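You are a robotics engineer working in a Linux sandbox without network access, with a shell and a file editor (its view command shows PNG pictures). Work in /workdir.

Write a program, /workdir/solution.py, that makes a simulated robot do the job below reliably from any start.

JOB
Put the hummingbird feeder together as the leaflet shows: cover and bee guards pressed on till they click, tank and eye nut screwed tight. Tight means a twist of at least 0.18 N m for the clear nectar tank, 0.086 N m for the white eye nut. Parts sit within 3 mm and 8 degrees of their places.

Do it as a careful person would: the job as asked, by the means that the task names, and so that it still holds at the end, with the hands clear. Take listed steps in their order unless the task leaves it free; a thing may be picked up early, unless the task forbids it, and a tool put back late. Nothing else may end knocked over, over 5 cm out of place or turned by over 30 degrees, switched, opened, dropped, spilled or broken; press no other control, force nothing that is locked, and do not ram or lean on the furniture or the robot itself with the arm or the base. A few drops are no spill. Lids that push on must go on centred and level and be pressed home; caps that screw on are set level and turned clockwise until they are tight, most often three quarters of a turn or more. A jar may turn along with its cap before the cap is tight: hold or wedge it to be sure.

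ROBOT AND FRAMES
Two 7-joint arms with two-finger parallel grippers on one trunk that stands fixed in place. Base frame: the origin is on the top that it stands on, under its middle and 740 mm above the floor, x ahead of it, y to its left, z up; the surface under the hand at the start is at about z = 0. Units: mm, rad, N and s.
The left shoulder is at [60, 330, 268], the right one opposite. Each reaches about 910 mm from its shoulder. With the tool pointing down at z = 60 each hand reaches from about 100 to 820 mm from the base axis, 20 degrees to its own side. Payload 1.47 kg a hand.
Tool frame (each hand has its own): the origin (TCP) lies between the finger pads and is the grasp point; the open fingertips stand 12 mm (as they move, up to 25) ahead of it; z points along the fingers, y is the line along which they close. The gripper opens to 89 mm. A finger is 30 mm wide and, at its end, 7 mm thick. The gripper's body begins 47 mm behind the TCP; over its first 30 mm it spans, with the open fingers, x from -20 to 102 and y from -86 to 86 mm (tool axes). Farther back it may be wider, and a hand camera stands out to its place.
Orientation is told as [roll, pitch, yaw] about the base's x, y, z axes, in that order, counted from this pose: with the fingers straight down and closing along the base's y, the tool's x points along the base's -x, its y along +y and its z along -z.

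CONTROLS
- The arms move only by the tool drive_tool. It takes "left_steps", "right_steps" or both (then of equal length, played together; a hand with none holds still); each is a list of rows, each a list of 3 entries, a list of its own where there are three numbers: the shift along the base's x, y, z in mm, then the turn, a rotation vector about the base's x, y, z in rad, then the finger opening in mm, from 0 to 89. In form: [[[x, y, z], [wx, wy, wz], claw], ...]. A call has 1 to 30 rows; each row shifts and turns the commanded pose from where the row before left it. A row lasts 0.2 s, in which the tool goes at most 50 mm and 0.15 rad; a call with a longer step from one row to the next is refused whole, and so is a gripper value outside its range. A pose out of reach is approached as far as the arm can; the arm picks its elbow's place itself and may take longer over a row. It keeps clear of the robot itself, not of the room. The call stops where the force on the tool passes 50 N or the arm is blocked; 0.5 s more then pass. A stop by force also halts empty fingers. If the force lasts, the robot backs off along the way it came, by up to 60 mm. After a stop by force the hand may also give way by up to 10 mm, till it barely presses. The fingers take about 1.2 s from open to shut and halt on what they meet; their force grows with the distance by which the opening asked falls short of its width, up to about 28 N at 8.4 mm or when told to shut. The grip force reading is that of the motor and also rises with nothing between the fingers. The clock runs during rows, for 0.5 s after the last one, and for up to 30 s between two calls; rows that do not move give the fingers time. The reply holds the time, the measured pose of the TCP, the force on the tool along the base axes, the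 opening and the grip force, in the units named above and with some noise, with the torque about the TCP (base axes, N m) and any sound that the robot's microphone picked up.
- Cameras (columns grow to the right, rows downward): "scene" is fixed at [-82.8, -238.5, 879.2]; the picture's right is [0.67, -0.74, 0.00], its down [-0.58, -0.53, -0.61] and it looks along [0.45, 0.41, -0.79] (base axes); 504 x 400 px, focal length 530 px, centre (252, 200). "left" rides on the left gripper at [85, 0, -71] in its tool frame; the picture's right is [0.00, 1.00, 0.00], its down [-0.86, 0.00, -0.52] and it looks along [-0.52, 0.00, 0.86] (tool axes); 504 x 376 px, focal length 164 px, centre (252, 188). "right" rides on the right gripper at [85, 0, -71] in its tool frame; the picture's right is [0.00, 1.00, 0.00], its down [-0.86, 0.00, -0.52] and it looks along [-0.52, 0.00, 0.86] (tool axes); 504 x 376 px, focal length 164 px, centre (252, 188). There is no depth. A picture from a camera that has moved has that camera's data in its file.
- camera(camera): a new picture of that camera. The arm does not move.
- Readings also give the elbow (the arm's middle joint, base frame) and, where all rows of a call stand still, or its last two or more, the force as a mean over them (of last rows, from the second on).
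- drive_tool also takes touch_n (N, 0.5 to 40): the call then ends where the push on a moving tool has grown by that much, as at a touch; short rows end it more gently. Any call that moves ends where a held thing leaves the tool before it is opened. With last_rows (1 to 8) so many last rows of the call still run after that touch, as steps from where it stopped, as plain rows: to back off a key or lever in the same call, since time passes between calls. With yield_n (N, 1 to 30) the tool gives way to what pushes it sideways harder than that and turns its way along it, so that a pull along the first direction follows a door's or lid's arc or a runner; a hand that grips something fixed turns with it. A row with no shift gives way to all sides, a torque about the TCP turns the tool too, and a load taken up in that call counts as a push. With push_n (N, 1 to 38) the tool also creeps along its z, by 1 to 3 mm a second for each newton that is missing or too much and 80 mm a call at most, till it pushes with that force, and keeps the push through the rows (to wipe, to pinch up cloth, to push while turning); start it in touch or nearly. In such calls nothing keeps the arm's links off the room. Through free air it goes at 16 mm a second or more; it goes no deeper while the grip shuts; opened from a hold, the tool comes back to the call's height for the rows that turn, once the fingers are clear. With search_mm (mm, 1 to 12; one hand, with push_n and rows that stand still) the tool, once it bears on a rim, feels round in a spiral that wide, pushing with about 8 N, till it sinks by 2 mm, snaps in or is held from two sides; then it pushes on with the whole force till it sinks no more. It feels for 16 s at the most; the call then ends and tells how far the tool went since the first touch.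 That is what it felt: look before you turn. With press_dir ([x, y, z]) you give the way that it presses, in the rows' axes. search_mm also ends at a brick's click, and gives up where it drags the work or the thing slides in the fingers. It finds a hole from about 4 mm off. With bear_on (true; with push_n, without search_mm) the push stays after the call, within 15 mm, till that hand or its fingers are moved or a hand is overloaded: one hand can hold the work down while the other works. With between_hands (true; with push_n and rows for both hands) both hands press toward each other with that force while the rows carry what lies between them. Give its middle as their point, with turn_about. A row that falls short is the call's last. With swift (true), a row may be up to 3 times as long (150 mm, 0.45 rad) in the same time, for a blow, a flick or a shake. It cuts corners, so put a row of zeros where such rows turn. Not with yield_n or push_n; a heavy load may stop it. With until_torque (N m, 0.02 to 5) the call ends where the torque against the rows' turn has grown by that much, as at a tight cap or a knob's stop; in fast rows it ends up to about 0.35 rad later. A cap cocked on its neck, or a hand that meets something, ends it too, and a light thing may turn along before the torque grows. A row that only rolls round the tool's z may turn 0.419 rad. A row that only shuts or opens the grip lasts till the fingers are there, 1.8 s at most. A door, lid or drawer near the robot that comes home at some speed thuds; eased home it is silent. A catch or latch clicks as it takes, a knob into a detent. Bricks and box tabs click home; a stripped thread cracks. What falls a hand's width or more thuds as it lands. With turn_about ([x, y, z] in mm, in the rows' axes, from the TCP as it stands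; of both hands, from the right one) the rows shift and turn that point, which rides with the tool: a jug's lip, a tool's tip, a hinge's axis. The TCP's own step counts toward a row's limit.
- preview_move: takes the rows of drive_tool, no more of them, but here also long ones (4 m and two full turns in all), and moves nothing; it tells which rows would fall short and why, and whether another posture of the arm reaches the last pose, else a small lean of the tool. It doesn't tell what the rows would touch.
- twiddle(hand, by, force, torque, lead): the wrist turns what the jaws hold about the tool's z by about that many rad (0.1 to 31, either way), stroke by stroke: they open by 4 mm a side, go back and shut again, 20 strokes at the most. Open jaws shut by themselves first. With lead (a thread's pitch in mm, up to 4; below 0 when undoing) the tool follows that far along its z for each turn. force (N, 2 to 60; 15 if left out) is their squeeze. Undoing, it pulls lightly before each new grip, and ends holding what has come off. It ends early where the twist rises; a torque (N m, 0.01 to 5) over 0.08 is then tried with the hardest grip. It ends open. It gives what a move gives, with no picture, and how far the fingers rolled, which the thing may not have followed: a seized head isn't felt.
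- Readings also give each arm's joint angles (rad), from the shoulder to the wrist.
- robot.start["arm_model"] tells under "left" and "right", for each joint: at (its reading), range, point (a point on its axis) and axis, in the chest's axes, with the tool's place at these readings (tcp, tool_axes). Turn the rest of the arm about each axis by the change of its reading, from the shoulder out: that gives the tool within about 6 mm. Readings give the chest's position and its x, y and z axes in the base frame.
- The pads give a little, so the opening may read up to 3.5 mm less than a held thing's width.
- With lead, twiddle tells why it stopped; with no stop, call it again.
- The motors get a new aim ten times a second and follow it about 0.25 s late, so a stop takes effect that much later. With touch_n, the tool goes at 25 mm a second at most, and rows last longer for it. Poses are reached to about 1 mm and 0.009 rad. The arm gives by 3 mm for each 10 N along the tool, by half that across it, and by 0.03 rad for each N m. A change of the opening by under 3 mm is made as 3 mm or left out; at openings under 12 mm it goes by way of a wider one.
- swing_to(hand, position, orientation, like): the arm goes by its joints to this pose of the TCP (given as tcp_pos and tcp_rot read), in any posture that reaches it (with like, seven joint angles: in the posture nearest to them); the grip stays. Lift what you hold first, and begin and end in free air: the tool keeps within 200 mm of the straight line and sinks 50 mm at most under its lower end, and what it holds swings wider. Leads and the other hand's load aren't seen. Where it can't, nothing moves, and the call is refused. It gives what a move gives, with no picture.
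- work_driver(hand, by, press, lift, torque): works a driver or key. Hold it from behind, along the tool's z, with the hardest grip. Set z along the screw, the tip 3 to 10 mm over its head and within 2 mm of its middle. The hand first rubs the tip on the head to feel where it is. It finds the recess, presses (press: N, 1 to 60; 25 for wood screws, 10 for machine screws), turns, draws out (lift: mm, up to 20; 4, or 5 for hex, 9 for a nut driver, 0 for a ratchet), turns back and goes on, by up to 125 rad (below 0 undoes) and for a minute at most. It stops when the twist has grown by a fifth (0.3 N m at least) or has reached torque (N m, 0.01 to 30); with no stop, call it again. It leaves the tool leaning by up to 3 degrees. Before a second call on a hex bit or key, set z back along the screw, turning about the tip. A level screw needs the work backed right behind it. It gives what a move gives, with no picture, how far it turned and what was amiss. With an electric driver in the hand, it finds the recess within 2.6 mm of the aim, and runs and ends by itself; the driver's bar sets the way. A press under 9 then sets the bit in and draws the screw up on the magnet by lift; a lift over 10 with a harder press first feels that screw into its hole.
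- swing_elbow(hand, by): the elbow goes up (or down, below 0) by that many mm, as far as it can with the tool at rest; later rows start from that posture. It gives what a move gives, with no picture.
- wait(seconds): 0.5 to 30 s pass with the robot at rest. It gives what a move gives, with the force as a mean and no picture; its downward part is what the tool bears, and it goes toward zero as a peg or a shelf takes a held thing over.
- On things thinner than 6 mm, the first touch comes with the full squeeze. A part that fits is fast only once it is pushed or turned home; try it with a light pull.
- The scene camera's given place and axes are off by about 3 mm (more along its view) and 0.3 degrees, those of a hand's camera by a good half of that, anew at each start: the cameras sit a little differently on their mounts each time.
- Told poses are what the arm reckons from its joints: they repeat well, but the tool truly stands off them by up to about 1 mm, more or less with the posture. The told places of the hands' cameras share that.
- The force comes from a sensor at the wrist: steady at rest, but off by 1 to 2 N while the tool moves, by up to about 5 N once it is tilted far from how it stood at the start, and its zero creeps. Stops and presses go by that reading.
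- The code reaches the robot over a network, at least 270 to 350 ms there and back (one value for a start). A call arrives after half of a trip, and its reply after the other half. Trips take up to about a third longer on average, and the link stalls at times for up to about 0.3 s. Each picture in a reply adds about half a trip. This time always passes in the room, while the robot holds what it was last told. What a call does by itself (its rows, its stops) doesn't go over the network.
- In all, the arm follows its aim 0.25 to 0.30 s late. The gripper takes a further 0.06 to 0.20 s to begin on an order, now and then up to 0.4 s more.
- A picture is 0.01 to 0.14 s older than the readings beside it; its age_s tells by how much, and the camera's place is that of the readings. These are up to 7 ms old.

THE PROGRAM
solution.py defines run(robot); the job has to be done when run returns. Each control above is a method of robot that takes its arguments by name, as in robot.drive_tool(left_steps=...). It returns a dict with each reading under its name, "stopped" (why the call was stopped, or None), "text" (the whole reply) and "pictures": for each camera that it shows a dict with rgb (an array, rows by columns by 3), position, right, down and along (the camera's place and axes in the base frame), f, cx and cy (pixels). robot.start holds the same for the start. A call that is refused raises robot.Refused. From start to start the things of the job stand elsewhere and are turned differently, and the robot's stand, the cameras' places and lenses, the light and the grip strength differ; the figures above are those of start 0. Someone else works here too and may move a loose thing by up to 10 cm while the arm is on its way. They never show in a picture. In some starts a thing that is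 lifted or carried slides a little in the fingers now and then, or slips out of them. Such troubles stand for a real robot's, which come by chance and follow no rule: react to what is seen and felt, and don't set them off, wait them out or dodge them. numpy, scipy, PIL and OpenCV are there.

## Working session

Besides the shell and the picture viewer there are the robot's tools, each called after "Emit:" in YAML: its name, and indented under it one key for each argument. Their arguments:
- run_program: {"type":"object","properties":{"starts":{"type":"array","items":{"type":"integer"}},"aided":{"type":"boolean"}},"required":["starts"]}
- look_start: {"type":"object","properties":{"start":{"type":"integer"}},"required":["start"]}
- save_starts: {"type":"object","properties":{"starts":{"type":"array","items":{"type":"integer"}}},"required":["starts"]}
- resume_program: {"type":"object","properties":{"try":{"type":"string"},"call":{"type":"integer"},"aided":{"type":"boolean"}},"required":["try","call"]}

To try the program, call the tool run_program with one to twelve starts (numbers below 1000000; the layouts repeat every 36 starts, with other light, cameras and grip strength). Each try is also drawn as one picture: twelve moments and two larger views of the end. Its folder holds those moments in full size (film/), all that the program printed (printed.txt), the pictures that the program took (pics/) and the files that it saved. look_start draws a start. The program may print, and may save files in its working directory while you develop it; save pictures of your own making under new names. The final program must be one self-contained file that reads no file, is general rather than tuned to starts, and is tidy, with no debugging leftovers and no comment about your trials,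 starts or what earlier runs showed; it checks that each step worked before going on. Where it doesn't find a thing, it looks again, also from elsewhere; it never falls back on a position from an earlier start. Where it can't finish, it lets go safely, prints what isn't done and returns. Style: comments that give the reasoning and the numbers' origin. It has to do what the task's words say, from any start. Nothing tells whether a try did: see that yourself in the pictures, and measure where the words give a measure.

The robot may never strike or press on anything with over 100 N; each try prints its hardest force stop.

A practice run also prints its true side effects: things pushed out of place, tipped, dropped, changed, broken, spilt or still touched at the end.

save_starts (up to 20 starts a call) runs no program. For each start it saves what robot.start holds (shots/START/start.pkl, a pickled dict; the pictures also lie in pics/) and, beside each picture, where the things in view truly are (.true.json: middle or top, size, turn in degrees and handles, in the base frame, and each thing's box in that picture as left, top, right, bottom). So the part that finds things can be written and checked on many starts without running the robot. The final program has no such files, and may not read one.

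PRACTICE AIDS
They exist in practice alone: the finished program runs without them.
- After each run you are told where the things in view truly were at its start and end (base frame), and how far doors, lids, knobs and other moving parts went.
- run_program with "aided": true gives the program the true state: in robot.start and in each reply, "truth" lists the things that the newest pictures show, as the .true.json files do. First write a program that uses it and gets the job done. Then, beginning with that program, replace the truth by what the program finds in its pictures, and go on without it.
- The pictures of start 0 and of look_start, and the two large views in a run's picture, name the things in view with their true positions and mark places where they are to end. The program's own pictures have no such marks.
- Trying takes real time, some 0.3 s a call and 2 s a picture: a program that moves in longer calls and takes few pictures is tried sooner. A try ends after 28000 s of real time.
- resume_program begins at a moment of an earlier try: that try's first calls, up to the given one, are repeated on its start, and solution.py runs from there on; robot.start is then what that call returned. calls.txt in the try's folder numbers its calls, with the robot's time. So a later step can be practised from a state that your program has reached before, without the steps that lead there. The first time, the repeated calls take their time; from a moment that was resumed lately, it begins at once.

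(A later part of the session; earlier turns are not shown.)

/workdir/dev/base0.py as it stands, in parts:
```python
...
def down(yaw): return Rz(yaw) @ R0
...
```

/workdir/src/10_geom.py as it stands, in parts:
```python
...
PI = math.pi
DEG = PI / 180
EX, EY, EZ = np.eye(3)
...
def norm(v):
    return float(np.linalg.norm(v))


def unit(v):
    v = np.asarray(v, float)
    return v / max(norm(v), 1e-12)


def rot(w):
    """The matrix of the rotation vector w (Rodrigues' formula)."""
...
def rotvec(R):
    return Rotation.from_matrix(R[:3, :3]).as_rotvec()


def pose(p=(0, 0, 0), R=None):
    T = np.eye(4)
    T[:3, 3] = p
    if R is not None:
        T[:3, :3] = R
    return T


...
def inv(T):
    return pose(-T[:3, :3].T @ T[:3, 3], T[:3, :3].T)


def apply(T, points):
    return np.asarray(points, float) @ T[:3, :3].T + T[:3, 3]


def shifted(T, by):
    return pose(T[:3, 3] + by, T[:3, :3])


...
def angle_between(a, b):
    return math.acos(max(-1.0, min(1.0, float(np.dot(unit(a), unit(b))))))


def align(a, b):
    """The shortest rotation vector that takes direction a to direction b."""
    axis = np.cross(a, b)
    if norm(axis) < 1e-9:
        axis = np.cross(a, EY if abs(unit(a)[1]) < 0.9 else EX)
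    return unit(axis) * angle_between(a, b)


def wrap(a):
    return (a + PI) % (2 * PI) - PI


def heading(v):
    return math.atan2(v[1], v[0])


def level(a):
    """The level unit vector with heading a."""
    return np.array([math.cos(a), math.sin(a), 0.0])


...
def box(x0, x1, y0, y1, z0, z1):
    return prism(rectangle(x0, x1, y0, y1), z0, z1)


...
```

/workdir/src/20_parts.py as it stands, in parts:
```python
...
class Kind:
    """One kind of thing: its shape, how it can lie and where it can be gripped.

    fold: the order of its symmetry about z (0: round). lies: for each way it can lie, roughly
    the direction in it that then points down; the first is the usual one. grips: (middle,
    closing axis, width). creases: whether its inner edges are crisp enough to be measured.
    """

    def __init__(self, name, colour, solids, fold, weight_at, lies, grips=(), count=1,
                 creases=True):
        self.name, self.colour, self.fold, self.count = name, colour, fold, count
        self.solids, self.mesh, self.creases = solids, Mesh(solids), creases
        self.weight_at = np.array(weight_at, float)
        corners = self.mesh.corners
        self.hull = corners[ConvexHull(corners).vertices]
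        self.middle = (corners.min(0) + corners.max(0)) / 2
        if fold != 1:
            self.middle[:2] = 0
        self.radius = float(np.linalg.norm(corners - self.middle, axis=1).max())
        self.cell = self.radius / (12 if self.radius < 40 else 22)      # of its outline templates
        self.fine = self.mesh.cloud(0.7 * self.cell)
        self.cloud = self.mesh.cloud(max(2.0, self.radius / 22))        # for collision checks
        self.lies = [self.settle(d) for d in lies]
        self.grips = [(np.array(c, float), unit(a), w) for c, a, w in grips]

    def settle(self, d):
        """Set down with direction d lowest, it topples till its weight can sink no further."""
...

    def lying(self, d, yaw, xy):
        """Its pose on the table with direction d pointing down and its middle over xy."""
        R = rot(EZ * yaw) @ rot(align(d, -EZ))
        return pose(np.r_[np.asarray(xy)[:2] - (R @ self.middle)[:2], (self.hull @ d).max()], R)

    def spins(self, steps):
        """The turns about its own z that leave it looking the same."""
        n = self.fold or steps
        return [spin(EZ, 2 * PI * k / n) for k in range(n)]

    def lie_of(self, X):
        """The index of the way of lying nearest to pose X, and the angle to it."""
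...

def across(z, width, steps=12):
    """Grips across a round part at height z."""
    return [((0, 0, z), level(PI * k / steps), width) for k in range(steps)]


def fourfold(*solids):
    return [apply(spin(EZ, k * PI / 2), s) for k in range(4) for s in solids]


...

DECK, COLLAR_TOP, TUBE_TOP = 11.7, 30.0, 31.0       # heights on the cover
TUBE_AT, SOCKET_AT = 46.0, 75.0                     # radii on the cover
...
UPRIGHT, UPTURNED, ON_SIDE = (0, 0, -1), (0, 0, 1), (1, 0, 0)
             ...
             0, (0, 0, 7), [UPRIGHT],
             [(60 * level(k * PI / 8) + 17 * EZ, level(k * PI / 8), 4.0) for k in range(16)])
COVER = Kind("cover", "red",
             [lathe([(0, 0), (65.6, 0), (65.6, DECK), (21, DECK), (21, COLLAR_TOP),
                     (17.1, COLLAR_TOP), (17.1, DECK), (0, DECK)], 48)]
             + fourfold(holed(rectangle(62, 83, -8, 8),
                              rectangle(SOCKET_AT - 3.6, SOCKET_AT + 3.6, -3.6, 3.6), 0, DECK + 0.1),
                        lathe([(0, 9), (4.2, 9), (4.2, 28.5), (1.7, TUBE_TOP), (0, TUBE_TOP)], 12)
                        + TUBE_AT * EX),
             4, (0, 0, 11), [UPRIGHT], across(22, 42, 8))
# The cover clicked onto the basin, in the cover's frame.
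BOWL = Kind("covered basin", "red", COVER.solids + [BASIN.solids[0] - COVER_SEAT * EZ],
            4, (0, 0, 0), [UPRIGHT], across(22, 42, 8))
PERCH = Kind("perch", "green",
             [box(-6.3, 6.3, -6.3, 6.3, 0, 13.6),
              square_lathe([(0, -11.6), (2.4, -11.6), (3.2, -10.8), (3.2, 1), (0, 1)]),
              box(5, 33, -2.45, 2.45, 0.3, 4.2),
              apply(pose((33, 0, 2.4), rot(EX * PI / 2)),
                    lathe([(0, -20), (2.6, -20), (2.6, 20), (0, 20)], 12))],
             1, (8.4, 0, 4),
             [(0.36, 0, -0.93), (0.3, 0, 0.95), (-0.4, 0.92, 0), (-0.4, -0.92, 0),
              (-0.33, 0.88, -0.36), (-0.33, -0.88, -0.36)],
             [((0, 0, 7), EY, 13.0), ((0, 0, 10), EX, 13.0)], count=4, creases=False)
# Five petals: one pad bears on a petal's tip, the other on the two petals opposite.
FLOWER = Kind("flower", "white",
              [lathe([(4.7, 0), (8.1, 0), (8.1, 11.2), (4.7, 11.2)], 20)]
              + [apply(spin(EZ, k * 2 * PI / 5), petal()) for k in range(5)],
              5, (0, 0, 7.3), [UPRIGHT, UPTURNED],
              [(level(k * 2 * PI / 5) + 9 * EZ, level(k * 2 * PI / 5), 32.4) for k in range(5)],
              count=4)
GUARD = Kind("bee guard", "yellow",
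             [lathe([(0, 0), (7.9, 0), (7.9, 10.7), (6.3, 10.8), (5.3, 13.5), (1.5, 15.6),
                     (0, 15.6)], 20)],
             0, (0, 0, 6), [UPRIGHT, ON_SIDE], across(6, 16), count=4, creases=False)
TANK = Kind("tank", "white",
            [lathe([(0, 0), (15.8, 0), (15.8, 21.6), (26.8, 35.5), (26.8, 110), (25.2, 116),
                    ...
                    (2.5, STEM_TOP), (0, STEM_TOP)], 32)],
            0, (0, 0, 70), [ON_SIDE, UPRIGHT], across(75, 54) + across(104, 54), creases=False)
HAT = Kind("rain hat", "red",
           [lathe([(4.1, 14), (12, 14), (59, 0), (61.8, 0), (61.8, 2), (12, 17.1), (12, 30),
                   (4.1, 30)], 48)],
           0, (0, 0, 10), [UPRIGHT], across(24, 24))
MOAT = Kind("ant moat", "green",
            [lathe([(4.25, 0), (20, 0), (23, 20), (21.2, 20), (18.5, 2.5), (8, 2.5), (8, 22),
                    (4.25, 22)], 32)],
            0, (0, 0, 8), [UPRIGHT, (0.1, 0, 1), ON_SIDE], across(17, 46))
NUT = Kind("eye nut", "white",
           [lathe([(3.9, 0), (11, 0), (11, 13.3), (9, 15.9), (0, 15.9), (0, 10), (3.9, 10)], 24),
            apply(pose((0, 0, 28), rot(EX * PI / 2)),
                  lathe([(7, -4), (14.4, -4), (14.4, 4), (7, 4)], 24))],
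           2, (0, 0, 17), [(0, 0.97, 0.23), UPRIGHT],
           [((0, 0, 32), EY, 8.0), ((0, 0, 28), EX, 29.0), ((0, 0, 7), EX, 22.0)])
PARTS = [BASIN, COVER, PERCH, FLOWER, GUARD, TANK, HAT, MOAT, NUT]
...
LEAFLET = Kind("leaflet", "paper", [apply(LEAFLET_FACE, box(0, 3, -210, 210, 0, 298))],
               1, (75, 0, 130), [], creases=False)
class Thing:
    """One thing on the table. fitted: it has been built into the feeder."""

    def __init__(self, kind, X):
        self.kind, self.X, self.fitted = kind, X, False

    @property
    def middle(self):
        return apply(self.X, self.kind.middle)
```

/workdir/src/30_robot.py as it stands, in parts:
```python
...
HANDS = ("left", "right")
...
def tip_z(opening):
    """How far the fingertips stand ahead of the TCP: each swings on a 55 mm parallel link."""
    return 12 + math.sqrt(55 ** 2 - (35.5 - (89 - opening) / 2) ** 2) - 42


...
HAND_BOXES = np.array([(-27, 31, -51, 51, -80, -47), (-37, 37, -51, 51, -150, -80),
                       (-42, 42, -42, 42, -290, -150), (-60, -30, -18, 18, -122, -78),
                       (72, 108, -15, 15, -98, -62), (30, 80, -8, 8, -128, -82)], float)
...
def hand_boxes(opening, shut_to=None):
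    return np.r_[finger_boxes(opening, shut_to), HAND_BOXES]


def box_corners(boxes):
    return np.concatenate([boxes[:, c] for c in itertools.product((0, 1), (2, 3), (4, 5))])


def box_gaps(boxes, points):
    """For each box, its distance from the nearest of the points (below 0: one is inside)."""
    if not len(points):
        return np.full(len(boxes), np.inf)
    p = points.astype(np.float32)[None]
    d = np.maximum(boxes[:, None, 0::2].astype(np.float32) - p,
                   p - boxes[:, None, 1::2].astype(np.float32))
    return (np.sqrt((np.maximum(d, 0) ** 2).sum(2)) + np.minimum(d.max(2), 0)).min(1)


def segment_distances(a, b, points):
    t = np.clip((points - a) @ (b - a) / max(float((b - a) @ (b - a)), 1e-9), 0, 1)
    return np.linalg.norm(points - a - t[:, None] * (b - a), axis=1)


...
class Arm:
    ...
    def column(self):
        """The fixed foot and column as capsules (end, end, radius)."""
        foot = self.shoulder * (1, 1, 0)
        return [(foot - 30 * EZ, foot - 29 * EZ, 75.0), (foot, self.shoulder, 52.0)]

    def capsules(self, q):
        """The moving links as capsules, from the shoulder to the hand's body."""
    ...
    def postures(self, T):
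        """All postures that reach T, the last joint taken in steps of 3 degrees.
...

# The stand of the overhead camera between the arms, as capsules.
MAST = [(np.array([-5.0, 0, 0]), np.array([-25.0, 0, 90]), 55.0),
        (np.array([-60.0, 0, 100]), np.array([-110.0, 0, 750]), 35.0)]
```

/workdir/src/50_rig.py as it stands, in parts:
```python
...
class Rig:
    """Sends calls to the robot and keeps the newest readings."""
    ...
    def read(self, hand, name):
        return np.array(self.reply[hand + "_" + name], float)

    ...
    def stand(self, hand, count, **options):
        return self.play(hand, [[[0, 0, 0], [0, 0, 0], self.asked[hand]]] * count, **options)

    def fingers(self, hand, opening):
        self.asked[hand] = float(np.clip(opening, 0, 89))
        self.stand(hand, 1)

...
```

View /workdir/v/a.png

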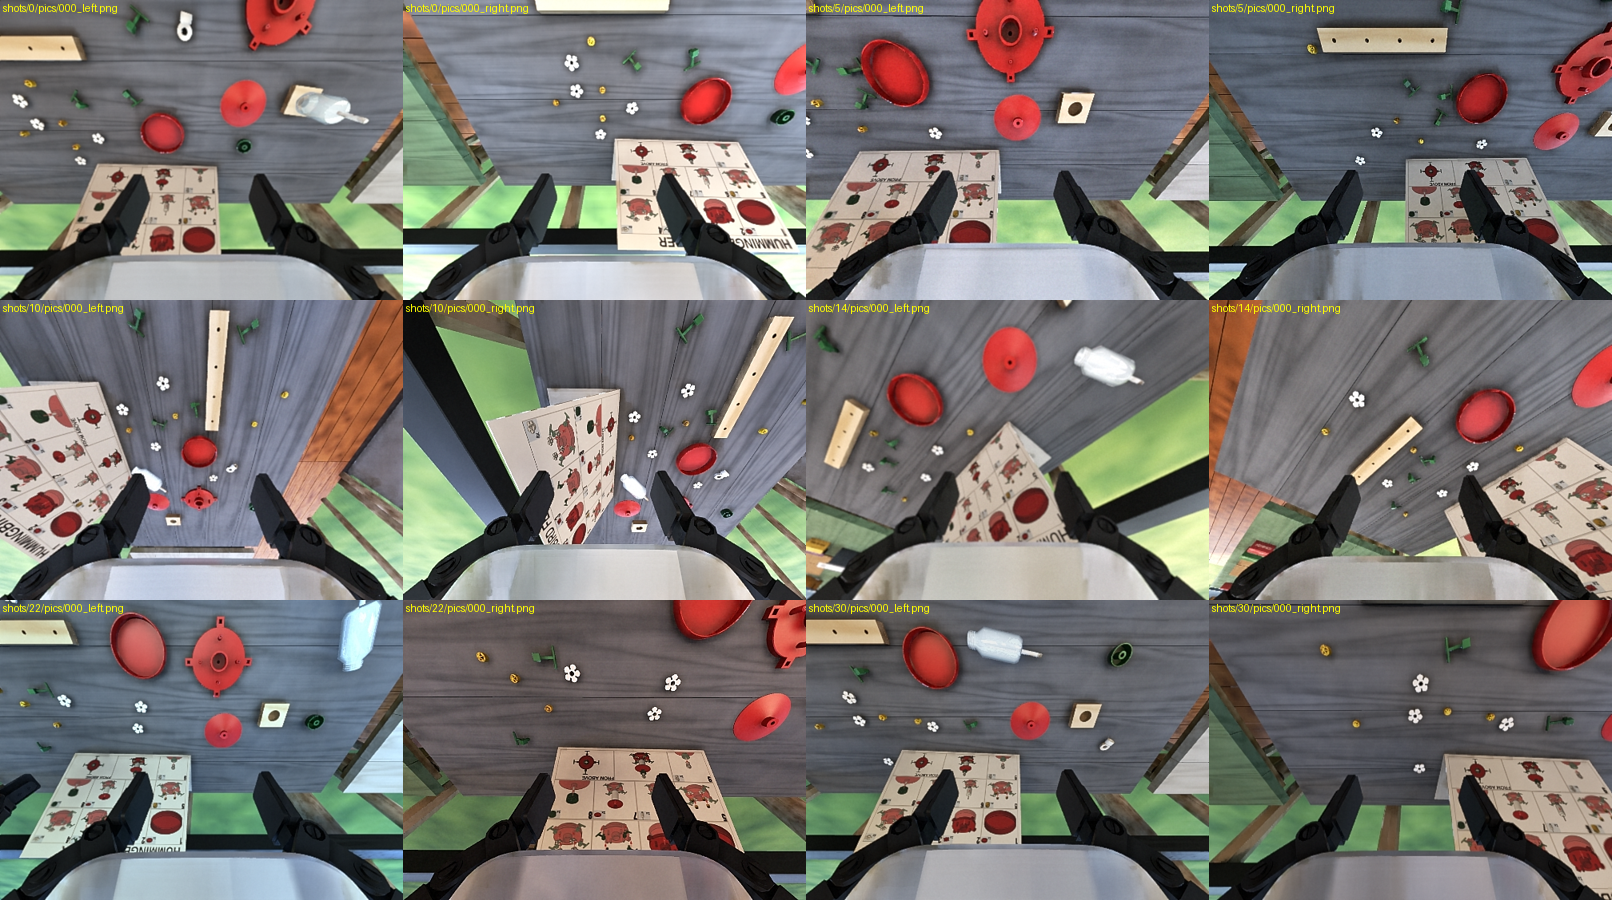

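```bash
cd /workdir && python3 - <<'EOF'
s=open('src/30_robot.py').read()
a=s.index("\n\n# The stand of the overhead")
s=s[:a]+'''
    def swivel(self, elbow, wrist):
        """How far the elbow is swung out of the upright plane through shoulder and wrist."""
        d, v = wrist - self.shoulder, elbow - self.shoulder
        side = np.cross(d, EZ)
        up = np.cross(side, d) / np.linalg.norm(d, axis=-1, keepdims=True)
        return np.abs(np.arctan2((v * side).sum(-1), (v * up).sum(-1)))

    def posture(self, T):
        """The elbow-up posture that reaches T with room left in all joints, or None.

        The arm moves its joints as little as it can, so it stays in this family of postures,
        in which its links are well above the hand."""
        q, elbow, wrist = self.postures(T)
        swivel = self.swivel(elbow, wrist)
        ok = ((swivel < 15 * DEG) & (np.abs(q[:, 2]) < PI / 2) & (q[:, 3] > 0.75) & (q[:, 3] < 3.06)
              & (np.abs(q[:, 4]) < 1.5) & (np.abs(q[:, 6]) < 2.9))
        return q[ok][swivel[ok].argmin()] if ok.any() else None

    def polar(self, T, q=None):
        """T as seen from the shoulder: azimuth, radius, height, roll (0: the camera outward) and
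        lean (2). The roll is wound as the last joint is in posture q."""
        p = T[:3, 3] - self.shoulder
        R = rot(-EZ * heading(p)) @ T[:3, :3]
        lean = align(-EZ, R[:, 2])
        wound = 0.0 if q is None else -self.signs[6] * q[6]
        roll = wound + wrap(heading(rot(-lean) @ R[:, 0]) - wound)
        return np.array([heading(p), norm(p[:2]), T[2, 3], roll, lean[0], lean[1]])

    def pose_at(self, azimuth, radius, z, roll=0.0, lean_x=0.0, lean_y=0.0):
        return pose(self.shoulder * (1, 1, 0) + radius * level(azimuth) + z * EZ,
                    rot(EZ * azimuth) @ rot((lean_x, lean_y, 0)) @ down(roll + PI))
'''+s[a:]
open('src/30_robot.py','w').write(s)

s=open('src/20_parts.py').read()
s=s.replace('''    the direction in it that then points down; the first is the usual one. grips: (middle,
    closing axis, width). creases: whether its inner edges are crisp enough to be measured.''','''    the direction in it that then points down; the first is the one it is best fitted from.
    grips: (middle, closing axis, width, cost), without their symmetric twins. creases: whether
    its inner edges are crisp enough to be measured.''')
s=s.replace('''        self.grips = [(np.array(c, float), unit(a), w) for c, a, w in grips]
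''','''        self.grips = grips
        self.box = np.c_[corners.min(0), corners.max(0)].reshape(1, 6)
''')
a=s.index("def across("); b=s.index("def fourfold")
s=s[:a]+s[b:]
s=s.replace("DECK, COLLAR_TOP, TUBE_TOP = 11.7,","DECK, COLLAR_TOP, TUBE_TOP = 12.0,")
s=s.replace("[(60 * level(k * PI / 8) + 17 * EZ, level(k * PI / 8), 4.0) for k in range(16)])","[((0, 60, 19), EY, 3.0, 0)])")
s=s.replace("4, (0, 0, 11), [UPRIGHT], across(22, 42, 8))","4, (0, 0, 11), [UPRIGHT], [((0, 0, 24), level(k * PI / 8), 42.0, 0) for k in range(4)])")
s=s.replace("4, (0, 0, 0), [UPRIGHT], across(22, 42, 8))","4, (0, 0, 0), [UPRIGHT], COVER.grips)")
s=s.replace('''             [(0.36, 0, -0.93), (0.3, 0, 0.95), (-0.4, 0.92, 0), (-0.4, -0.92, 0),
              (-0.33, 0.88, -0.36), (-0.33, -0.88, -0.36)],
             [((0, 0, 7), EY, 13.0), ((0, 0, 10), EX, 13.0)], count=4, creases=False)''','''             [(0.36, 0, -0.93), (0.3, 0, 0.95), (-0.4, 0.92, 0), (-0.4, -0.92, 0)],
             [((0, 0, 8), EY, 13.0, 0), ((0, 0, 10), EX, 13.0, 0.6), ((33, 0, 2.4), EY, 40.0, 2.5),
              ((0, 0, 1), EZ, 25.2, 2.5)], count=4, creases=False)''')
s=s.replace('''[(level(k * 2 * PI / 5) + 9 * EZ, level(k * 2 * PI / 5), 32.4) for k in range(5)],
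              count=4)''','''[((1, 0, 9), EX, 32.4, 0)], count=4)''')
s=s.replace('''5, (0, 0, 7.3), [UPRIGHT, UPTURNED],
              [(''','''5, (0, 0, 7.3), [UPRIGHT, UPTURNED], [(''')
s=s.replace("[UPRIGHT, ON_SIDE], across(6, 16), count=4, creases=False)","[UPRIGHT, ON_SIDE], [((0, 0, 7), EY, 16.0, 0)], count=4, creases=False)")
s=s.replace("[ON_SIDE, UPRIGHT], across(75, 54) + across(104, 54), creases=False)","[UPRIGHT, ON_SIDE],\n            [((0, 0, z), EY, 54.0, abs(z - 70) / 100) for z in (70, 90, 108)], creases=False)")
s=s.replace("[UPRIGHT], across(24, 24))","[UPRIGHT], [((0, 0, 27), EY, 24.0, 0)])")
s=s.replace("ON_SIDE], across(17, 46))","ON_SIDE], [((0, 0, 18), EY, 46.0, 0)])")
s=s.replace("[(0, 0.97, 0.23), UPRIGHT],","[UPRIGHT, (0, 0.97, 0.23)],")
s=s.replace("[((0, 0, 32), EY, 8.0), ((0, 0, 28), EX, 29.0), ((0, 0, 7), EX, 22.0)])","[((0, 0, 36), EY, 8.0, 0), ((0, 0, 28), EX, 29.0, 0.3), ((0, 0, 7), EX, 22.0, 0)])")
s=s.replace('''        self.kind, self.X, self.fitted = kind, X, False
''','''        self.kind, self.X, self.seat = kind, X, None
''').replace('"""One thing on the table. fitted: it has been built into the feeder."""','"""One thing on the table. seat: its pose on the cover, once it has been fitted."""')
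open('src/20_parts.py','w').write(s)
EOF
cat > src/60_plan.py <<'EOF'


# ======================================================================================
# Planning: what is in the way, how to get past it and how to take hold of a part
# ======================================================================================

FAR = 40.0          # gaps wider than this are not worked out
RAILING = 240.0     # the railing and its posts stand about 260 mm behind the leaflet's foot
# The leaflet stands like a tent; this is its front and back.
TENT = Kind("leaflet", "paper", LEAFLET.solids + [box(150, 215, -210, 210, 0, 262)], 1, (0, 0, 0), [])


class Room:
    """All that a hand, its load and its arm have to keep clear of."""

    def __init__(self, rig, things, leaflet):
        self.rig, self.leaflet = rig, leaflet
        self.things = list(things) + ([] if leaflet is None else [Thing(TENT, leaflet)])
        self.middles = np.array([t.middle for t in self.things]).reshape(-1, 3)
        self.radii = np.array([t.kind.radius for t in self.things])
        fixed = MAST + [c for arm in rig.arms.values() for c in arm.column()]
        self.balls = np.array([np.r_[p, radius] for a, b, radius in fixed
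                               for p in np.linspace(a, b, 2 + int(norm(b - a) / 30))])

    def behind(self, points):
        """How far the points are from the railing."""
        return np.inf if self.leaflet is None else RAILING - apply(inv(self.leaflet), points)[..., 0]

    def gap(self, X, boxes):
        """The distance between boxes at pose X and the things, the railing or the robot's stand."""
        to_local = inv(X)
        gap = min(FAR, np.min(self.behind(apply(X, box_corners(boxes)))),
                  (box_distances(boxes, apply(to_local, self.balls[:, :3])) - self.balls[:, 3]).min())
        near = box_distances(boxes, apply(to_local, self.middles)) < self.radii + FAR
        for k in np.nonzero(near.any(0))[0]:
            thing = self.things[k]
            cloud = apply(to_local @ thing.X, thing.kind.cloud)
            # The leaflet is measured less well than the parts, and its points lie farther apart.
            gap = min(gap, box_distances(boxes[near[:, k]], cloud).min() - 10 * (thing.kind is TENT))
        return float(gap)

    def hand_gap(self, T, opening, shut_to=None):
        """As gap, for the hand. Its body is known less exactly than its fingers, by 4 mm."""
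        boxes = hand_boxes(opening, shut_to)
        boxes[-len(HAND_BOXES):] += (-4, 4) * 3
        return self.gap(T, boxes) if lowest(T, boxes) > 1 else -1.0

    def arm_clear(self, hand, q):
        for a, b, radius in self.rig.arms[hand].capsules(q)[1:4]:
            if min(a[2], b[2], np.min(self.behind(np.array([a, b])))) < radius + 5:
                return False
            for k in np.nonzero(segment_distances(a, b, self.middles) < self.radii + radius + 10)[0]:
                thing = self.things[k]
                if segment_distances(a, b, apply(thing.X, thing.kind.cloud)).min() < radius + 10:
                    return False
        return True

    def posture(self, hand, T):
        q = self.rig.arms[hand].posture(T)
        return q if q is not None and self.arm_clear(hand, q) else None

    def allows(self, hand, T, opening, margin=12):
        return self.posture(hand, T) is not None and self.hand_gap(T, opening) > margin

    def routes(self, hand, start, q, goal, opening, load=None):
        """Free ways from start (in posture q) to goal, the lowest first: up, over and down.

        The way over is an arc about the shoulder, so it neither crosses the arm's foot nor winds
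        up the last joint. load: (kind, its pose in the tool frame). Each way is a list of legs."""
        arm = self.rig.arms[hand]
        end = self.posture(hand, goal)
        if end is None:
            return

        def gap(T):
            out = self.hand_gap(T, opening)
            if load is not None:
                X = T @ load[1]
                out = min(out, self.gap(X, load[0].box), apply(X, load[0].hull)[:, 2].min() + 2)
            return out

        def leg(a, b, margin):
            reach = max(a[1], b[1])
            n = math.ceil(max(norm((b - a)[:3] * (reach, 1, 1)) / 35,
                              (abs((b - a)[0] + (b - a)[3]) + norm((b - a)[4:])) / 0.14))
            poses = [arm.pose_at(*v) for v in np.linspace(a, b, n + 1)[1:]]
            if (all(gap(T) > margin for T in poses)
                    and all(self.posture(hand, T) is not None for T in poses[::-2])):
                return poses
            return None

        a, b = arm.polar(start, q), arm.polar(goal, end)
        # The ends may lie closer to things than the way between them.
        margin_a, margin_b = (min(12, gap(T) - 1.5) for T in (start, goal))
        if norm(start[:3, 3] - goal[:3, 3]) < 130:
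            straight = leg(a, b, min(margin_a, margin_b))
            if straight is not None:
                yield [straight or [goal]]
        for z in max(a[2], b[2]) + np.array([0, 25, 50, 80, 120, 170, 230, 300]):
            up, over = np.r_[a[:2], z, a[3:]], np.r_[b[:2], z, b[3:]]
            first, last = leg(a, up, margin_a), leg(over, b, margin_b)
            if first is None or last is None:
                continue
            for radius in (None, 480, 340):
                corners = [up, over] if radius is None else [
                    up, np.r_[a[0], radius, z, a[3], 0, 0], np.r_[b[0], radius, z, b[3], 0, 0], over]
                legs = []
                for u, v in zip(corners, corners[1:]):
                    legs.append(leg(u, v, 14))
                    if legs[-1] is None:
                        break
                else:
                    yield [poses for poses in [first] + legs + [last] if poses] or [[goal]]
                    break


def lowest(T, boxes):
    return float((box_corners(boxes) @ T[2, :3]).min() + T[2, 3])


def backed(T, by):
    """The tool's pose T drawn back along its fingers."""
    return shifted(T, -by * T[:3, 2])


def open_for(width):
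    """The opening that leaves 6 mm on each side of a part."""
    return min(89.0, width + 12)


class Grasps:
    """All ways to hold one kind of part: each grip, from each side in steps of 7.5 degrees, at
    several places on the pads. G is the tool's pose in the part's frame."""

    made = {}

    @classmethod
    def of(cls, kind):
        if kind not in cls.made:
            cls.made[kind] = cls(kind)
        return cls.made[kind]

    def __init__(self, kind):
        self.kind, self.checked = kind, {}
        rows = []
        ways = itertools.product(kind.grips, (1, -1), np.arange(48) * PI / 24)
        for family, ((middle, axis, width, cost), sign, angle) in enumerate(ways):
            y = sign * unit(axis)
            z = rot(y * angle) @ (-EZ if abs(y[2]) < 0.5 else EX)
            R = np.c_[np.cross(y, z), y, z]
            # The middle of a pad, well back from its tip, holds best.
            for across, depth in itertools.product((0, -5, 5, -10.5, 10.5), (4.5, 5.5, 7, 10, 15)):
                G = pose(np.array(middle) - R @ (across, 0, tip_z(width) - depth), R)
                rows.append((G, width, cost + (across / 12) ** 2 + 0.12 * max(0, 10 - depth)
                             + 0.004 * depth, family))
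        self.G, self.width, self.cost, self.family = (np.array(x) for x in zip(*rows))
        self.tips = np.array([tip_z(w) for w in self.width])

    def fits(self, k):
        if k not in self.checked:
            self.checked[k] = clasps(self.kind, self.G[k], self.width[k])
        return self.checked[k]


def clasps(kind, G, width):
    """Whether nothing but the pads' faces touches the part when the hand holds it at G."""
    gaps = box_distances(hand_boxes(open_for(width), width + 3), apply(inv(G), kind.cloud)).min(1)
    return gaps.min() > 0.6


def lean_of(T):
    """The angle between the fingers and straight down."""
    return np.arccos(np.clip(-T[..., 2, 2], -1, 1))


MAX_LEAN = 58 * DEG     # beyond it the wrist comes down to the table


class Seat:
    """A place in the feeder. entry: the height over it at which the part comes free.
    lean: how far the hand may lean there. screwed: the part is turned about the tool's axis."""

    def __init__(self, kind, X, entry, lean=25 * DEG, screwed=False, twins=True):
        self.X, self.entry, self.lean, self.screwed = X, entry, lean, screwed
        self.poses = [X @ S for S in (kind.spins(24) if twins else [np.eye(4)])]

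    def bound(self, grasps):
        """For each grasp, the least that it can cost here."""
        lean = lean_of(grasps.G)
        usable = lean < self.lean
        if self.screwed:
            usable = (lean < DEG) & (np.linalg.norm(grasps.G[:, :2, 3], axis=1) < 0.1)
        return np.where(usable, (lean / (20 * DEG)) ** 2, np.inf)

    def options(self, G, width):
        """(Cost beyond the bound, the part's pose) for a hand that holds the part at G."""
        return [(0.0, X) for X in self.poses]


class Spot:
    """A place on the table, where the part is to lie with direction d pointing down."""

    entry, screwed = 12.0, False

    def __init__(self, kind, d, xy):
        self.kind, self.xy = kind, xy
        self.lie = kind.lie_of(kind.lying(d, 0, xy))[0]
        self.downs = np.array([S[:3, :3] @ d for S in kind.spins(24)])

    def bound(self, grasps):
        lean = np.arccos(np.clip((grasps.G[:, :3, 2] @ self.downs.T).max(1), -1, 1))
        return (np.minimum(lean, MAX_LEAN) / (50 * DEG)) ** 2 + np.maximum(lean - MAX_LEAN, 0) * 6

    def options(self, G, width):
        """Where the hand can't turn a small part all the way, it lets go where the part will
        topple the rest, and a little over the table if the fingers would reach it first."""
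        kind, small = self.kind, self.kind.radius < 35
        d = self.downs[(self.downs @ G[:3, 2]).argmax()]
        short = angle_between(d, G[:3, 2]) - MAX_LEAN + DEG
        if short > DEG:
            axis = unit(np.cross(d, G[:3, 2]))
            d, beyond = (rot(axis * a) @ d for a in (short, short + 12 * DEG))
            if not small or kind.falls_to(beyond) != self.lie:
                return []
        drop = max(0.0, 2.5 - lowest(kind.lying(d, 0, self.xy) @ G, hand_boxes(open_for(width), width)))
        if drop > (12 if small else 0):
            return []
        return [(0.25 * drop, shifted(kind.lying(d, k * PI / 12, self.xy), drop * EZ))
                for k in range(24)]


class Plan:
    """With which hand and grasp a part is taken (tool pose: pick) and where it is let go."""

    def __init__(self, cost, hand, G, width, pick, rest, goal):
        self.cost, self.hand, self.G, self.width = cost, hand, G, width
        self.pick, self.rest, self.goal = pick, rest, goal


class Planner:
    """Searches the grasps of one part with one hand, from the most promising on."""

    def __init__(self, room, hand, kind):
        self.room, self.hand, self.kind, self.arm = room, hand, kind, room.rig.arms[hand]
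        self.reached, self.checks = {}, 0

    def arm_cost(self, poses, key):
        """The cost of the postures for poses; those with the same key differ by a few mm."""
        if key not in self.reached:
            cost = 0.0
            for T in poses:
                q = self.room.posture(self.hand, T)
                if q is None:
                    cost = np.inf
                    break
                # Near a joint's end, stretched, or with a straight wrist, it moves less surely.
                cost = max(cost, 0.1 * (q[6] / 2.9) ** 2 + 0.8 * (q[6] / 2.9) ** 10
                           + 4 * max(0, q[3] - 2.9) + 2 * max(0, 1.1 - q[3])
                           + 2 * abs(q[4]) * max(0, 0.5 - abs(q[5])))
            self.reached[key] = cost
        return self.reached[key]

    def hand_cost(self, poses, width):
        self.checks += 1
        cost = 0.0
        for T in poses:
            gap = self.room.hand_gap(T, open_for(width), width)
            if gap < 1.0:
                return np.inf
            cost = max(cost, 0.12 * (4 - gap))
        return cost

    def pick_cost(self, T, width, key):
        cost = self.arm_cost([T, backed(T, 70)], key)
        return cost + self.hand_cost([T, shifted(T, 20 * EZ)], width) if cost < np.inf else cost

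    def best_rest(self, goal, G, width, family, below=np.inf):
        """The cheapest pose in which to leave the part at the goal: (cost, pose)."""
        ranked = []
        for k, (cost, X) in enumerate(goal.options(G, width)):
            T = X @ G
            cost += self.arm_cost([T, shifted(T, (goal.entry + 45) * EZ)], (id(goal), family, k))
            if goal.screwed:        # wound up for a long first stroke
                cost += 0.3 * abs(self.arm.polar(T)[3] - 2.2)
            ranked.append((cost, k, X))
        best = (below, None)
        for cost, _, X in sorted(ranked):
            if cost >= best[0]:
                break
            cost += self.hand_cost([X @ G, shifted(X @ G, goal.entry * EZ)], width)
            if cost < best[0]:
                best = (cost, X)
        return best if best[1] is not None else (np.inf, None)

    def plan(self, X, goals, barred=()):
        """The cheapest plan from pose X to one of the goals (all of one type), or None.
        barred: tool poses at which the part is not to be taken again."""
        grasps, best = Grasps.of(self.kind), None
        picks = np.array([X @ S for S in self.kind.spins(24)])[:, None] @ grasps.G
        up = picks[..., 2, :]
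        tips = (up[..., 3] + up[..., 2] * grasps.tips - 15 * np.abs(up[..., 0])
                - (grasps.width / 2 + 13) * np.abs(up[..., 1]))
        lean = lean_of(picks)
        bounds = np.where((lean < MAX_LEAN) & (tips > 1.4),
                          (lean / (50 * DEG)) ** 2 + 0.15 * np.maximum(0, 2.5 - tips), np.inf)
        fixed = grasps.cost + goals[0].bound(grasps)
        total = fixed + bounds.min(0)
        for k in np.argsort(total):
            below = np.inf if best is None else best.cost - 0.03
            if total[k] >= below or self.checks > (3000 if best is None else 600):
                break
            G, width, family = grasps.G[k], grasps.width[k], grasps.family[k]
            ranked = sorted((bounds[v, k] + self.arm_cost([T, backed(T, 70)], (family, v)), v)
                            for v, T in enumerate(picks[:, k]) if bounds[v, k] < np.inf)
            if fixed[k] + ranked[0][0] >= below or not grasps.fits(k):
                continue
            cost, pick = below - fixed[k], None
            for least, v in ranked:
                T = picks[v, k]
                if least < cost and all(norm(rotvec(inv(B) @ T)) > 0.3 for B in barred):
                    total_cost = least + self.hand_cost([T, shifted(T, 20 * EZ)], width)
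                    if total_cost < cost:
                        cost, pick = total_cost, T
            if pick is None:
                continue
            for goal in goals:
                below = np.inf if best is None else best.cost
                more, rest = self.best_rest(goal, G, width, family, below - fixed[k] - cost)
                if rest is not None:
                    best = Plan(fixed[k] + cost + more, self.hand, G, width, pick, rest, goal)
        return best
EOF
python3 - <<'EOF'
s=open('/workdir/src/30_robot.py').read()
a=s.index("def box_gaps"); b=s.index("def segment_distances")
s=s[:a]+'''def box_distances(boxes, points):
    """The distance of each point (columns) from each box (rows); below 0 inside it."""
    p, b = points.T.astype(np.float32), boxes.astype(np.float32)[..., None]
    x, y, z = (np.maximum(b[:, 2 * k] - p[k], p[k] - b[:, 2 * k + 1]) for k in range(3))
    inside = np.minimum(np.maximum(np.maximum(x, y), z), 0)
    return np.sqrt(np.maximum(x, 0) ** 2 + np.maximum(y, 0) ** 2 + np.maximum(z, 0) ** 2) + inside


'''+s[b:]
open('/workdir/src/30_robot.py','w').write(s)
s=open('/workdir/src/20_parts.py').read()
s=s.replace('''    def lying(self''','''    def falls_to(self, d):
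        """The index of the way of lying that it topples into from there (None: another)."""
        key = tuple(np.round(d, 2))
        if key not in self.falls:
            lie, off = self.lie_of(self.lying(self.settle(d), 0, (0, 0)))
            self.falls[key] = lie if off < 10 * DEG else None
        return self.falls[key]

    def lying(self''').replace("        self.grips = grips\n","        self.grips, self.falls = grips, {}\n")
open('/workdir/src/20_parts.py','w').write(s)
s=open('/workdir/src/60_plan.py').read()
a=s.index("    def pick_cost"); b=s.index("    def best_rest")
s=s[:a]+s[b:]
open('/workdir/src/60_plan.py','w').write(s)
EOF
cat > dev/lib.py <<'EOF'
import pickle,time,sys,json,glob,os
for f in sorted(glob.glob('/workdir/src/*.py')): exec(compile(open(f).read(),f,'exec'))
np.set_printoptions(precision=2,suppress=True,linewidth=170)
sys.path.insert(0,'/workdir')
class Fake:
    class Refused(Exception): pass
    def __init__(s,n=0): s.start=pickle.load(open(f'/workdir/shots/{n}/start.pkl','rb'))
def show(X): return f"{X[:3,3].round(1)} yaw {heading(X[:3,0])/DEG:.1f} tilt {angle_between(X[:3,2],EZ)/DEG:.1f}"
EOF
cat > dev/t2.py <<'EOF'
exec(open('/workdir/dev/lib.py').read())
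rig=Rig(Fake()); 
for h in HANDS:
    a=rig.arms[h]; T=a.pose_at(.3,450,100,1.0); q=a.posture(T); print(h,q,a.polar(T,q),a.signs)
    print([ (z,[r for r in range(100,900,10) if a.posture(a.pose_at(0,r,z)) is not None][0::1][0],[r for r in range(100,900,10) if a.posture(a.pose_at(0,r,z)) is not None][-1]) for z in (28,100,160,250,330,400)])
for k in PARTS: print(k.name,[(d.round(2),round(angle_between(d,-EZ)/DEG),round(apply(k.lying(d,0,(0,0)),k.middle)[2],1)) for d in k.lies])
room=Room(rig,[],pose((590,233,0)))
def rp(p,t):
    if p is None: print('   none',round(time.time()-t,2)); return
    site=apply(inv(p.G),k.middle)
    print(f'   cost {p.cost:.2f} w {p.width} pick lean {lean_of(p.pick)/DEG:.0f} place lean {lean_of(p.rest@p.G)/DEG:.0f} rest tilt {angle_between(p.rest[:3,2],EZ)/DEG:.0f} drop {apply(p.rest,k.hull)[:,2].min():.1f} mid in tool {site} tip {tip_z(p.width):.1f} t {time.time()-t:.2f}')
for k in PARTS:
    t=time.time(); Grasps.of(k); print(k.name,len(Grasps.of(k).G),round(time.time()-t,2))
    lies=list(k.lies)+([unit((-0.33,0.88,-0.36))] if k is PERCH else [])
    for d in lies:
        for yaw in (0.4,2.3):
            X=k.lying(d,yaw,(400,100)); t=time.time(); print('  lie',d,end='')
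            rp(Planner(room,'left',k).plan(X,[Spot(k,k.lies[0],(350,-50))]),t)
EOF
python3 dev/t2.py
```

```text
left [-0.39  0.13  0.09  2.29 -0.02  0.72  1.01] [  0.3 450.  100.    1.    0.    0. ] [-1.  1. -1.  1. -1.  1. -1.]
[(28, 240, 710), (100, 220, 710), (160, 170, 690), (250, 100, 670), (330, 100, 630), (400, 100, 590)]
right [ 0.39  0.13 -0.09  2.29  0.02  0.72 -1.01] [  0.3 450.  100.    1.    0.    0. ] [1. 1. 1. 1. 1. 1. 1.]
[(28, 240, 710), (100, 220, 710), (160, 170, 690), (250, 100, 670), (330, 100, 630), (400, 100, 590)]
basin [(array([ 0.,  0., -1.]), 0, np.float64(12.0))]
cover [(array([ 0.,  0., -1.]), 0, np.float64(15.5))]
perch [(array([ 0.34, -0.  , -0.94]), 20, np.float64(7.6)), (array([ 0.3 , -0.  ,  0.95]), 162, np.float64(9.5)), (array([-0.35,  0.94,  0.  ]), 90, np.float64(13.3)), (array([-0.35, -0.94,  0.  ]), 90, np.float64(13.3))]
flower [(array([ 0.,  0., -1.]), 0, np.float64(5.6)), (array([0., 0., 1.]), 180, np.float64(5.6))]
bee guard [(array([ 0.,  0., -1.]), 0, np.float64(7.8)), (array([ 0.99, -0.15,  0.  ]), 90, np.float64(7.9))]
tank [(array([ 0.,  0., -1.]), 0, np.float64(85.0)), (array([ 1. , -0.1,  0. ]), 90, np.float64(26.8))]
rain hat [(array([ 0.,  0., -1.]), 0, np.float64(15.0))]
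ant moat [(array([ 0.,  0., -1.]), 0, np.float64(11.0)), (array([-0.,  0.,  1.]), 180, np.float64(11.0)), (array([ 0.98, -0.1 , -0.15]), 81, np.float64(21.4))]
eye nut [(array([ 0.,  0., -1.]), 0, np.float64(21.2)), (array([-0.03,  0.97,  0.23]), 104, np.float64(8.9))]
basin 2400 0.02
  lie [ 0.  0. -1.]   cost 2.95 w 3.0 pick lean 45 place lean 45 rest tilt 0 drop 0.0 mid in tool [-15.45 -60.    23.94] tip 24.5 t 1.62
  lie [ 0.  0. -1.]   cost 2.95 w 3.0 pick lean 45 place lean 45 rest tilt 0 drop 0.0 mid in tool [-15.45 -60.    23.94] tip 24.5 t 1.24
cover 9600 0.08
  lie [ 0.  0. -1.]   cost 0.04 w 42.0 pick lean 0 place lean 0 rest tilt 0 drop 0.0 mid in tool [ 0.    0.   22.17] tip 23.7 t 0.05
  lie [ 0.  0. -1.]   cost 0.04 w 42.0 pick lean 0 place lean 0 rest tilt 0 drop 0.0 mid in tool [ 0.    0.   22.17] tip 23.7 t 0.05
perch 9600 0.08
  lie [ 0.34 -0.   -0.94]   cost 0.07 w 13.0 pick lean 2 place lean 2 rest tilt 20 drop 0.0 mid in tool [10.88  0.   27.03] tip 24.9 t 0.08
  lie [ 0.34 -0.   -0.94]   cost 0.05 w 13.0 pick lean 2 place lean 2 rest tilt 20 drop 0.0 mid in tool [-10.88   0.    27.03] tip 24.9 t 0.05
  lie [ 0.3  -0.    0.95]   none 0.07
  lie [ 0.3  -0.    0.95]   none 0.04
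  lie [-0.35  0.94  0.  ]   none 0.15
  lie [-0.35  0.94  0.  ]   none 0.09
  lie [-0.35 -0.94  0.  ]   none 0.14
  lie [-0.35 -0.94  0.  ]   none 0.1
  lie [-0.33  0.87 -0.36]   none 0.0
  lie [-0.33  0.87 -0.36]   none 0.0
flower 2400 0.02
  lie [ 0.  0. -1.]   cost 0.59 w 32.4 pick lean 0 place lean 0 rest tilt 0 drop 0.5 mid in tool [ 0.   -1.   20.93] tip 24.5 t 0.09
  lie [ 0.  0. -1.]   cost 0.59 w 32.4 pick lean 0 place lean 0 rest tilt 0 drop 0.5 mid in tool [ 0.    1.   20.93] tip 24.5 t 0.09
  lie [0. 0. 1.]   none 0.0
  lie [0. 0. 1.]   none 0.0
bee guard 2400 0.02
  lie [ 0.  0. -1.]   cost 0.68 w 16.0 pick lean 0 place lean 0 rest tilt 0 drop 0.0 mid in tool [ 0.    0.   19.69] tip 25.0 t 0.08
  lie [ 0.  0. -1.]   cost 0.68 w 16.0 pick lean 0 place lean 0 rest tilt 0 drop 0.0 mid in tool [ 0.    0.   19.69] tip 25.0 t 0.07
  lie [ 0.99 -0.15  0.  ]   none 0.0
  lie [ 0.99 -0.15  0.  ]   none 0.0
tank 7200 0.06
  lie [ 0.  0. -1.]   cost 0.76 w 54.0 pick lean 30 place lean 30 rest tilt 0 drop 0.0 mid in tool [-7.5   0.   -1.02] tip 22.0 t 1.54
  lie [ 0.  0. -1.]   cost 0.76 w 54.0 pick lean 30 place lean 30 rest tilt 0 drop 0.0 mid in tool [-7.5   0.   -1.02] tip 22.0 t 1.46
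  lie [ 1.  -0.1  0. ]   cost 1.72 w 54.0 pick lean 38 place lean 52 rest tilt 0 drop 0.0 mid in tool [11.9   0.    2.84] tip 22.0 t 0.14
  lie [ 1.  -0.1  0. ]   cost 1.67 w 54.0 pick lean 45 place lean 45 rest tilt 0 drop 0.0 mid in tool [-10.61   0.     1.36] tip 22.0 t 0.06
rain hat 2400 0.02
  lie [ 0.  0. -1.]   cost 0.04 w 24.0 pick lean 0 place lean 0 rest tilt 0 drop 0.0 mid in tool [ 0.    0.   26.92] tip 24.9 t 0.07
  lie [ 0.  0. -1.]   cost 0.04 w 24.0 pick lean 0 place lean 0 rest tilt 0 drop 0.0 mid in tool [ 0.    0.   26.92] tip 24.9 t 0.07
ant moat 2400 0.02
  lie [ 0.  0. -1.]   cost 0.04 w 46.0 pick lean 0 place lean 0 rest tilt 0 drop 0.0 mid in tool [ 0.    0.   20.19] tip 23.2 t 0.08
  lie [ 0.  0. -1.]   cost 0.04 w 46.0 pick lean 0 place lean 0 rest tilt 0 drop 0.0 mid in tool [ 0.    0.   20.19] tip 23.2 t 0.08
  lie [-0.  0.  1.]   none 0.01
  lie [-0.  0.  1.]   none 0.0
  lie [ 0.98 -0.1  -0.15]   cost 1.76 w 46.0 pick lean 37 place lean 45 rest tilt 0 drop 0.1 mid in tool [-4.95  0.   21.14] tip 23.2 t 0.41
  lie [ 0.98 -0.1  -0.15]   cost 1.86 w 46.0 pick lean 44 place lean 38 rest tilt 0 drop 0.0 mid in tool [ 4.26  0.   21.74] tip 23.2 t 0.47
eye nut 7200 0.06
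  lie [ 0.  0. -1.]   cost 0.05 w 8.0 pick lean 0 place lean 0 rest tilt 0 drop 0.0 mid in tool [ 0.    0.   29.53] tip 24.8 t 0.04
  lie [ 0.  0. -1.]   cost 0.04 w 8.0 pick lean 0 place lean 0 rest tilt 0 drop 0.0 mid in tool [ 0.    0.   29.53] tip 24.8 t 0.04
  lie [-0.03  0.97  0.23]   cost 8.04 w 22.0 pick lean 29 place lean 57 rest tilt 18 drop 11.6 mid in tool [18.75  0.   16.78] tip 25.0 t 0.31
  lie [-0.03  0.97  0.23]   cost 7.23 w 22.0 pick lean 29 place lean 57 rest tilt 18 drop 11.6 mid in tool [18.75  0.   16.78] tip 25.0 t 0.25
```

```bash
cd /workdir && cat > dev/t3.py <<'EOF'
exec(open('/workdir/dev/lib.py').read())
for k in (PERCH,NUT,FLOWER,GUARD,MOAT,HAT,COVER):
    H=ConvexHull(k.hull); seen=[]
    for eq,s in zip(H.equations,H.simplices):
        n=eq[:3]; p=k.weight_at-n*(n@k.weight_at+eq[3]); A=k.hull[s]
        w=np.linalg.lstsq(np.r_[A.T,np.ones((1,3))],np.r_[p,1],rcond=None)[0]
        key=round(angle_between(n,-EZ)/DEG)
        if w.min()>-0.04 and key not in seen: seen.append(key); print(k.name,n.round(3),key,round(apply(k.lying(n,0,(0,0)),k.middle)[2],1),w.min().round(2))
EOF
python3 dev/t3.py; python3 - <<'EOF'
import json,glob
for s in (2,9,10,17,18,27,31):
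    seen=set()
    for f in glob.glob(f'/workdir/shots/{s}/pics/*.true.json'):
        for t in json.load(open(f))['things']:
            if 'perch' in t['name'] and abs(t['tilt']-21)>1: seen.add((tuple(t['centre']),t['yaw'],t['tilt']))
    print(s,seen)
EOF
```

```text
perch [-0.35 -0.94 -0.  ] 90 13.2 0.24
perch [ 0.    0.54 -0.84] 33 11.9 -0.02
perch [-0.32 -0.88 -0.34] 70 12.6 0.0
perch [-0.32 -0.89 -0.32] 71 12.7 0.04
perch [ 0.34  0.   -0.94] 20 7.6 0.12
perch [-0.96  0.   -0.28] 74 20.4 0.02
perch [ 0.3  -0.    0.95] 162 9.5 0.15
eye nut [-0.03 -0.97  0.23] 104 8.9 0.08
eye nut [-0.09 -0.97  0.23] 103 8.9 0.04
eye nut [-0.99 -0.   -0.12] 83 13.6 0.28
eye nut [-0.13 -0.    0.99] 173 21.1 0.13
eye nut [ 0.  0. -1.] 0 21.2 0.0
flower [-0.75 -0.   -0.67] 48 9.8 0.0
flower [-0. -0. -1.] 0 5.6 -0.0
flower [-0. -0.  1.] 180 5.6 0.0
bee guard [-0.34 -0.65  0.68] 133 7.7 0.09
bee guard [-0.48 -0.08  0.87] 151 7.5 0.22
bee guard [ 0.46 -0.89 -0.  ] 90 7.9 0.07
bee guard [ 0.  0. -1.] 0 7.8 -0.0
bee guard [0. 0. 1.] 180 7.8 -0.0
ant moat [-0.98 -0.1  -0.15] 81 21.4 0.24
ant moat [-0. -0. -1.] 0 11.0 0.0
ant moat [0. 0. 1.] 180 11.0 0.0
rain hat [-0.46 -0.16  0.87] 151 19.0 -0.01
rain hat [ 0.  0. -1.] 0 15.0 0.0
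rain hat [0. 0. 1.] 180 15.0 -0.0
cover [-1.  0.  0.] 90 83.0 0.09
cover [-0. -0. -1.] 0 15.5 0.0
cover [-0. -0.  1.] 180 15.5 -0.0
2 {((288.0, -106.0, 12.0), -130.0, 69)}
9 {((313.0, -274.0, 13.0), -111.0, 90)}
10 {((405.0, 40.0, 13.0), 13.0, 90)}
17 {((229.0, -540.0, 10.0), 58.0, 163)}
18 {((153.0, -82.0, 20.0), 10.0, 90)}
27 {((204.0, -157.0, 13.0), 79.0, 90)}
31 {((184.0, -233.0, 13.0), 72.0, 90)}
```

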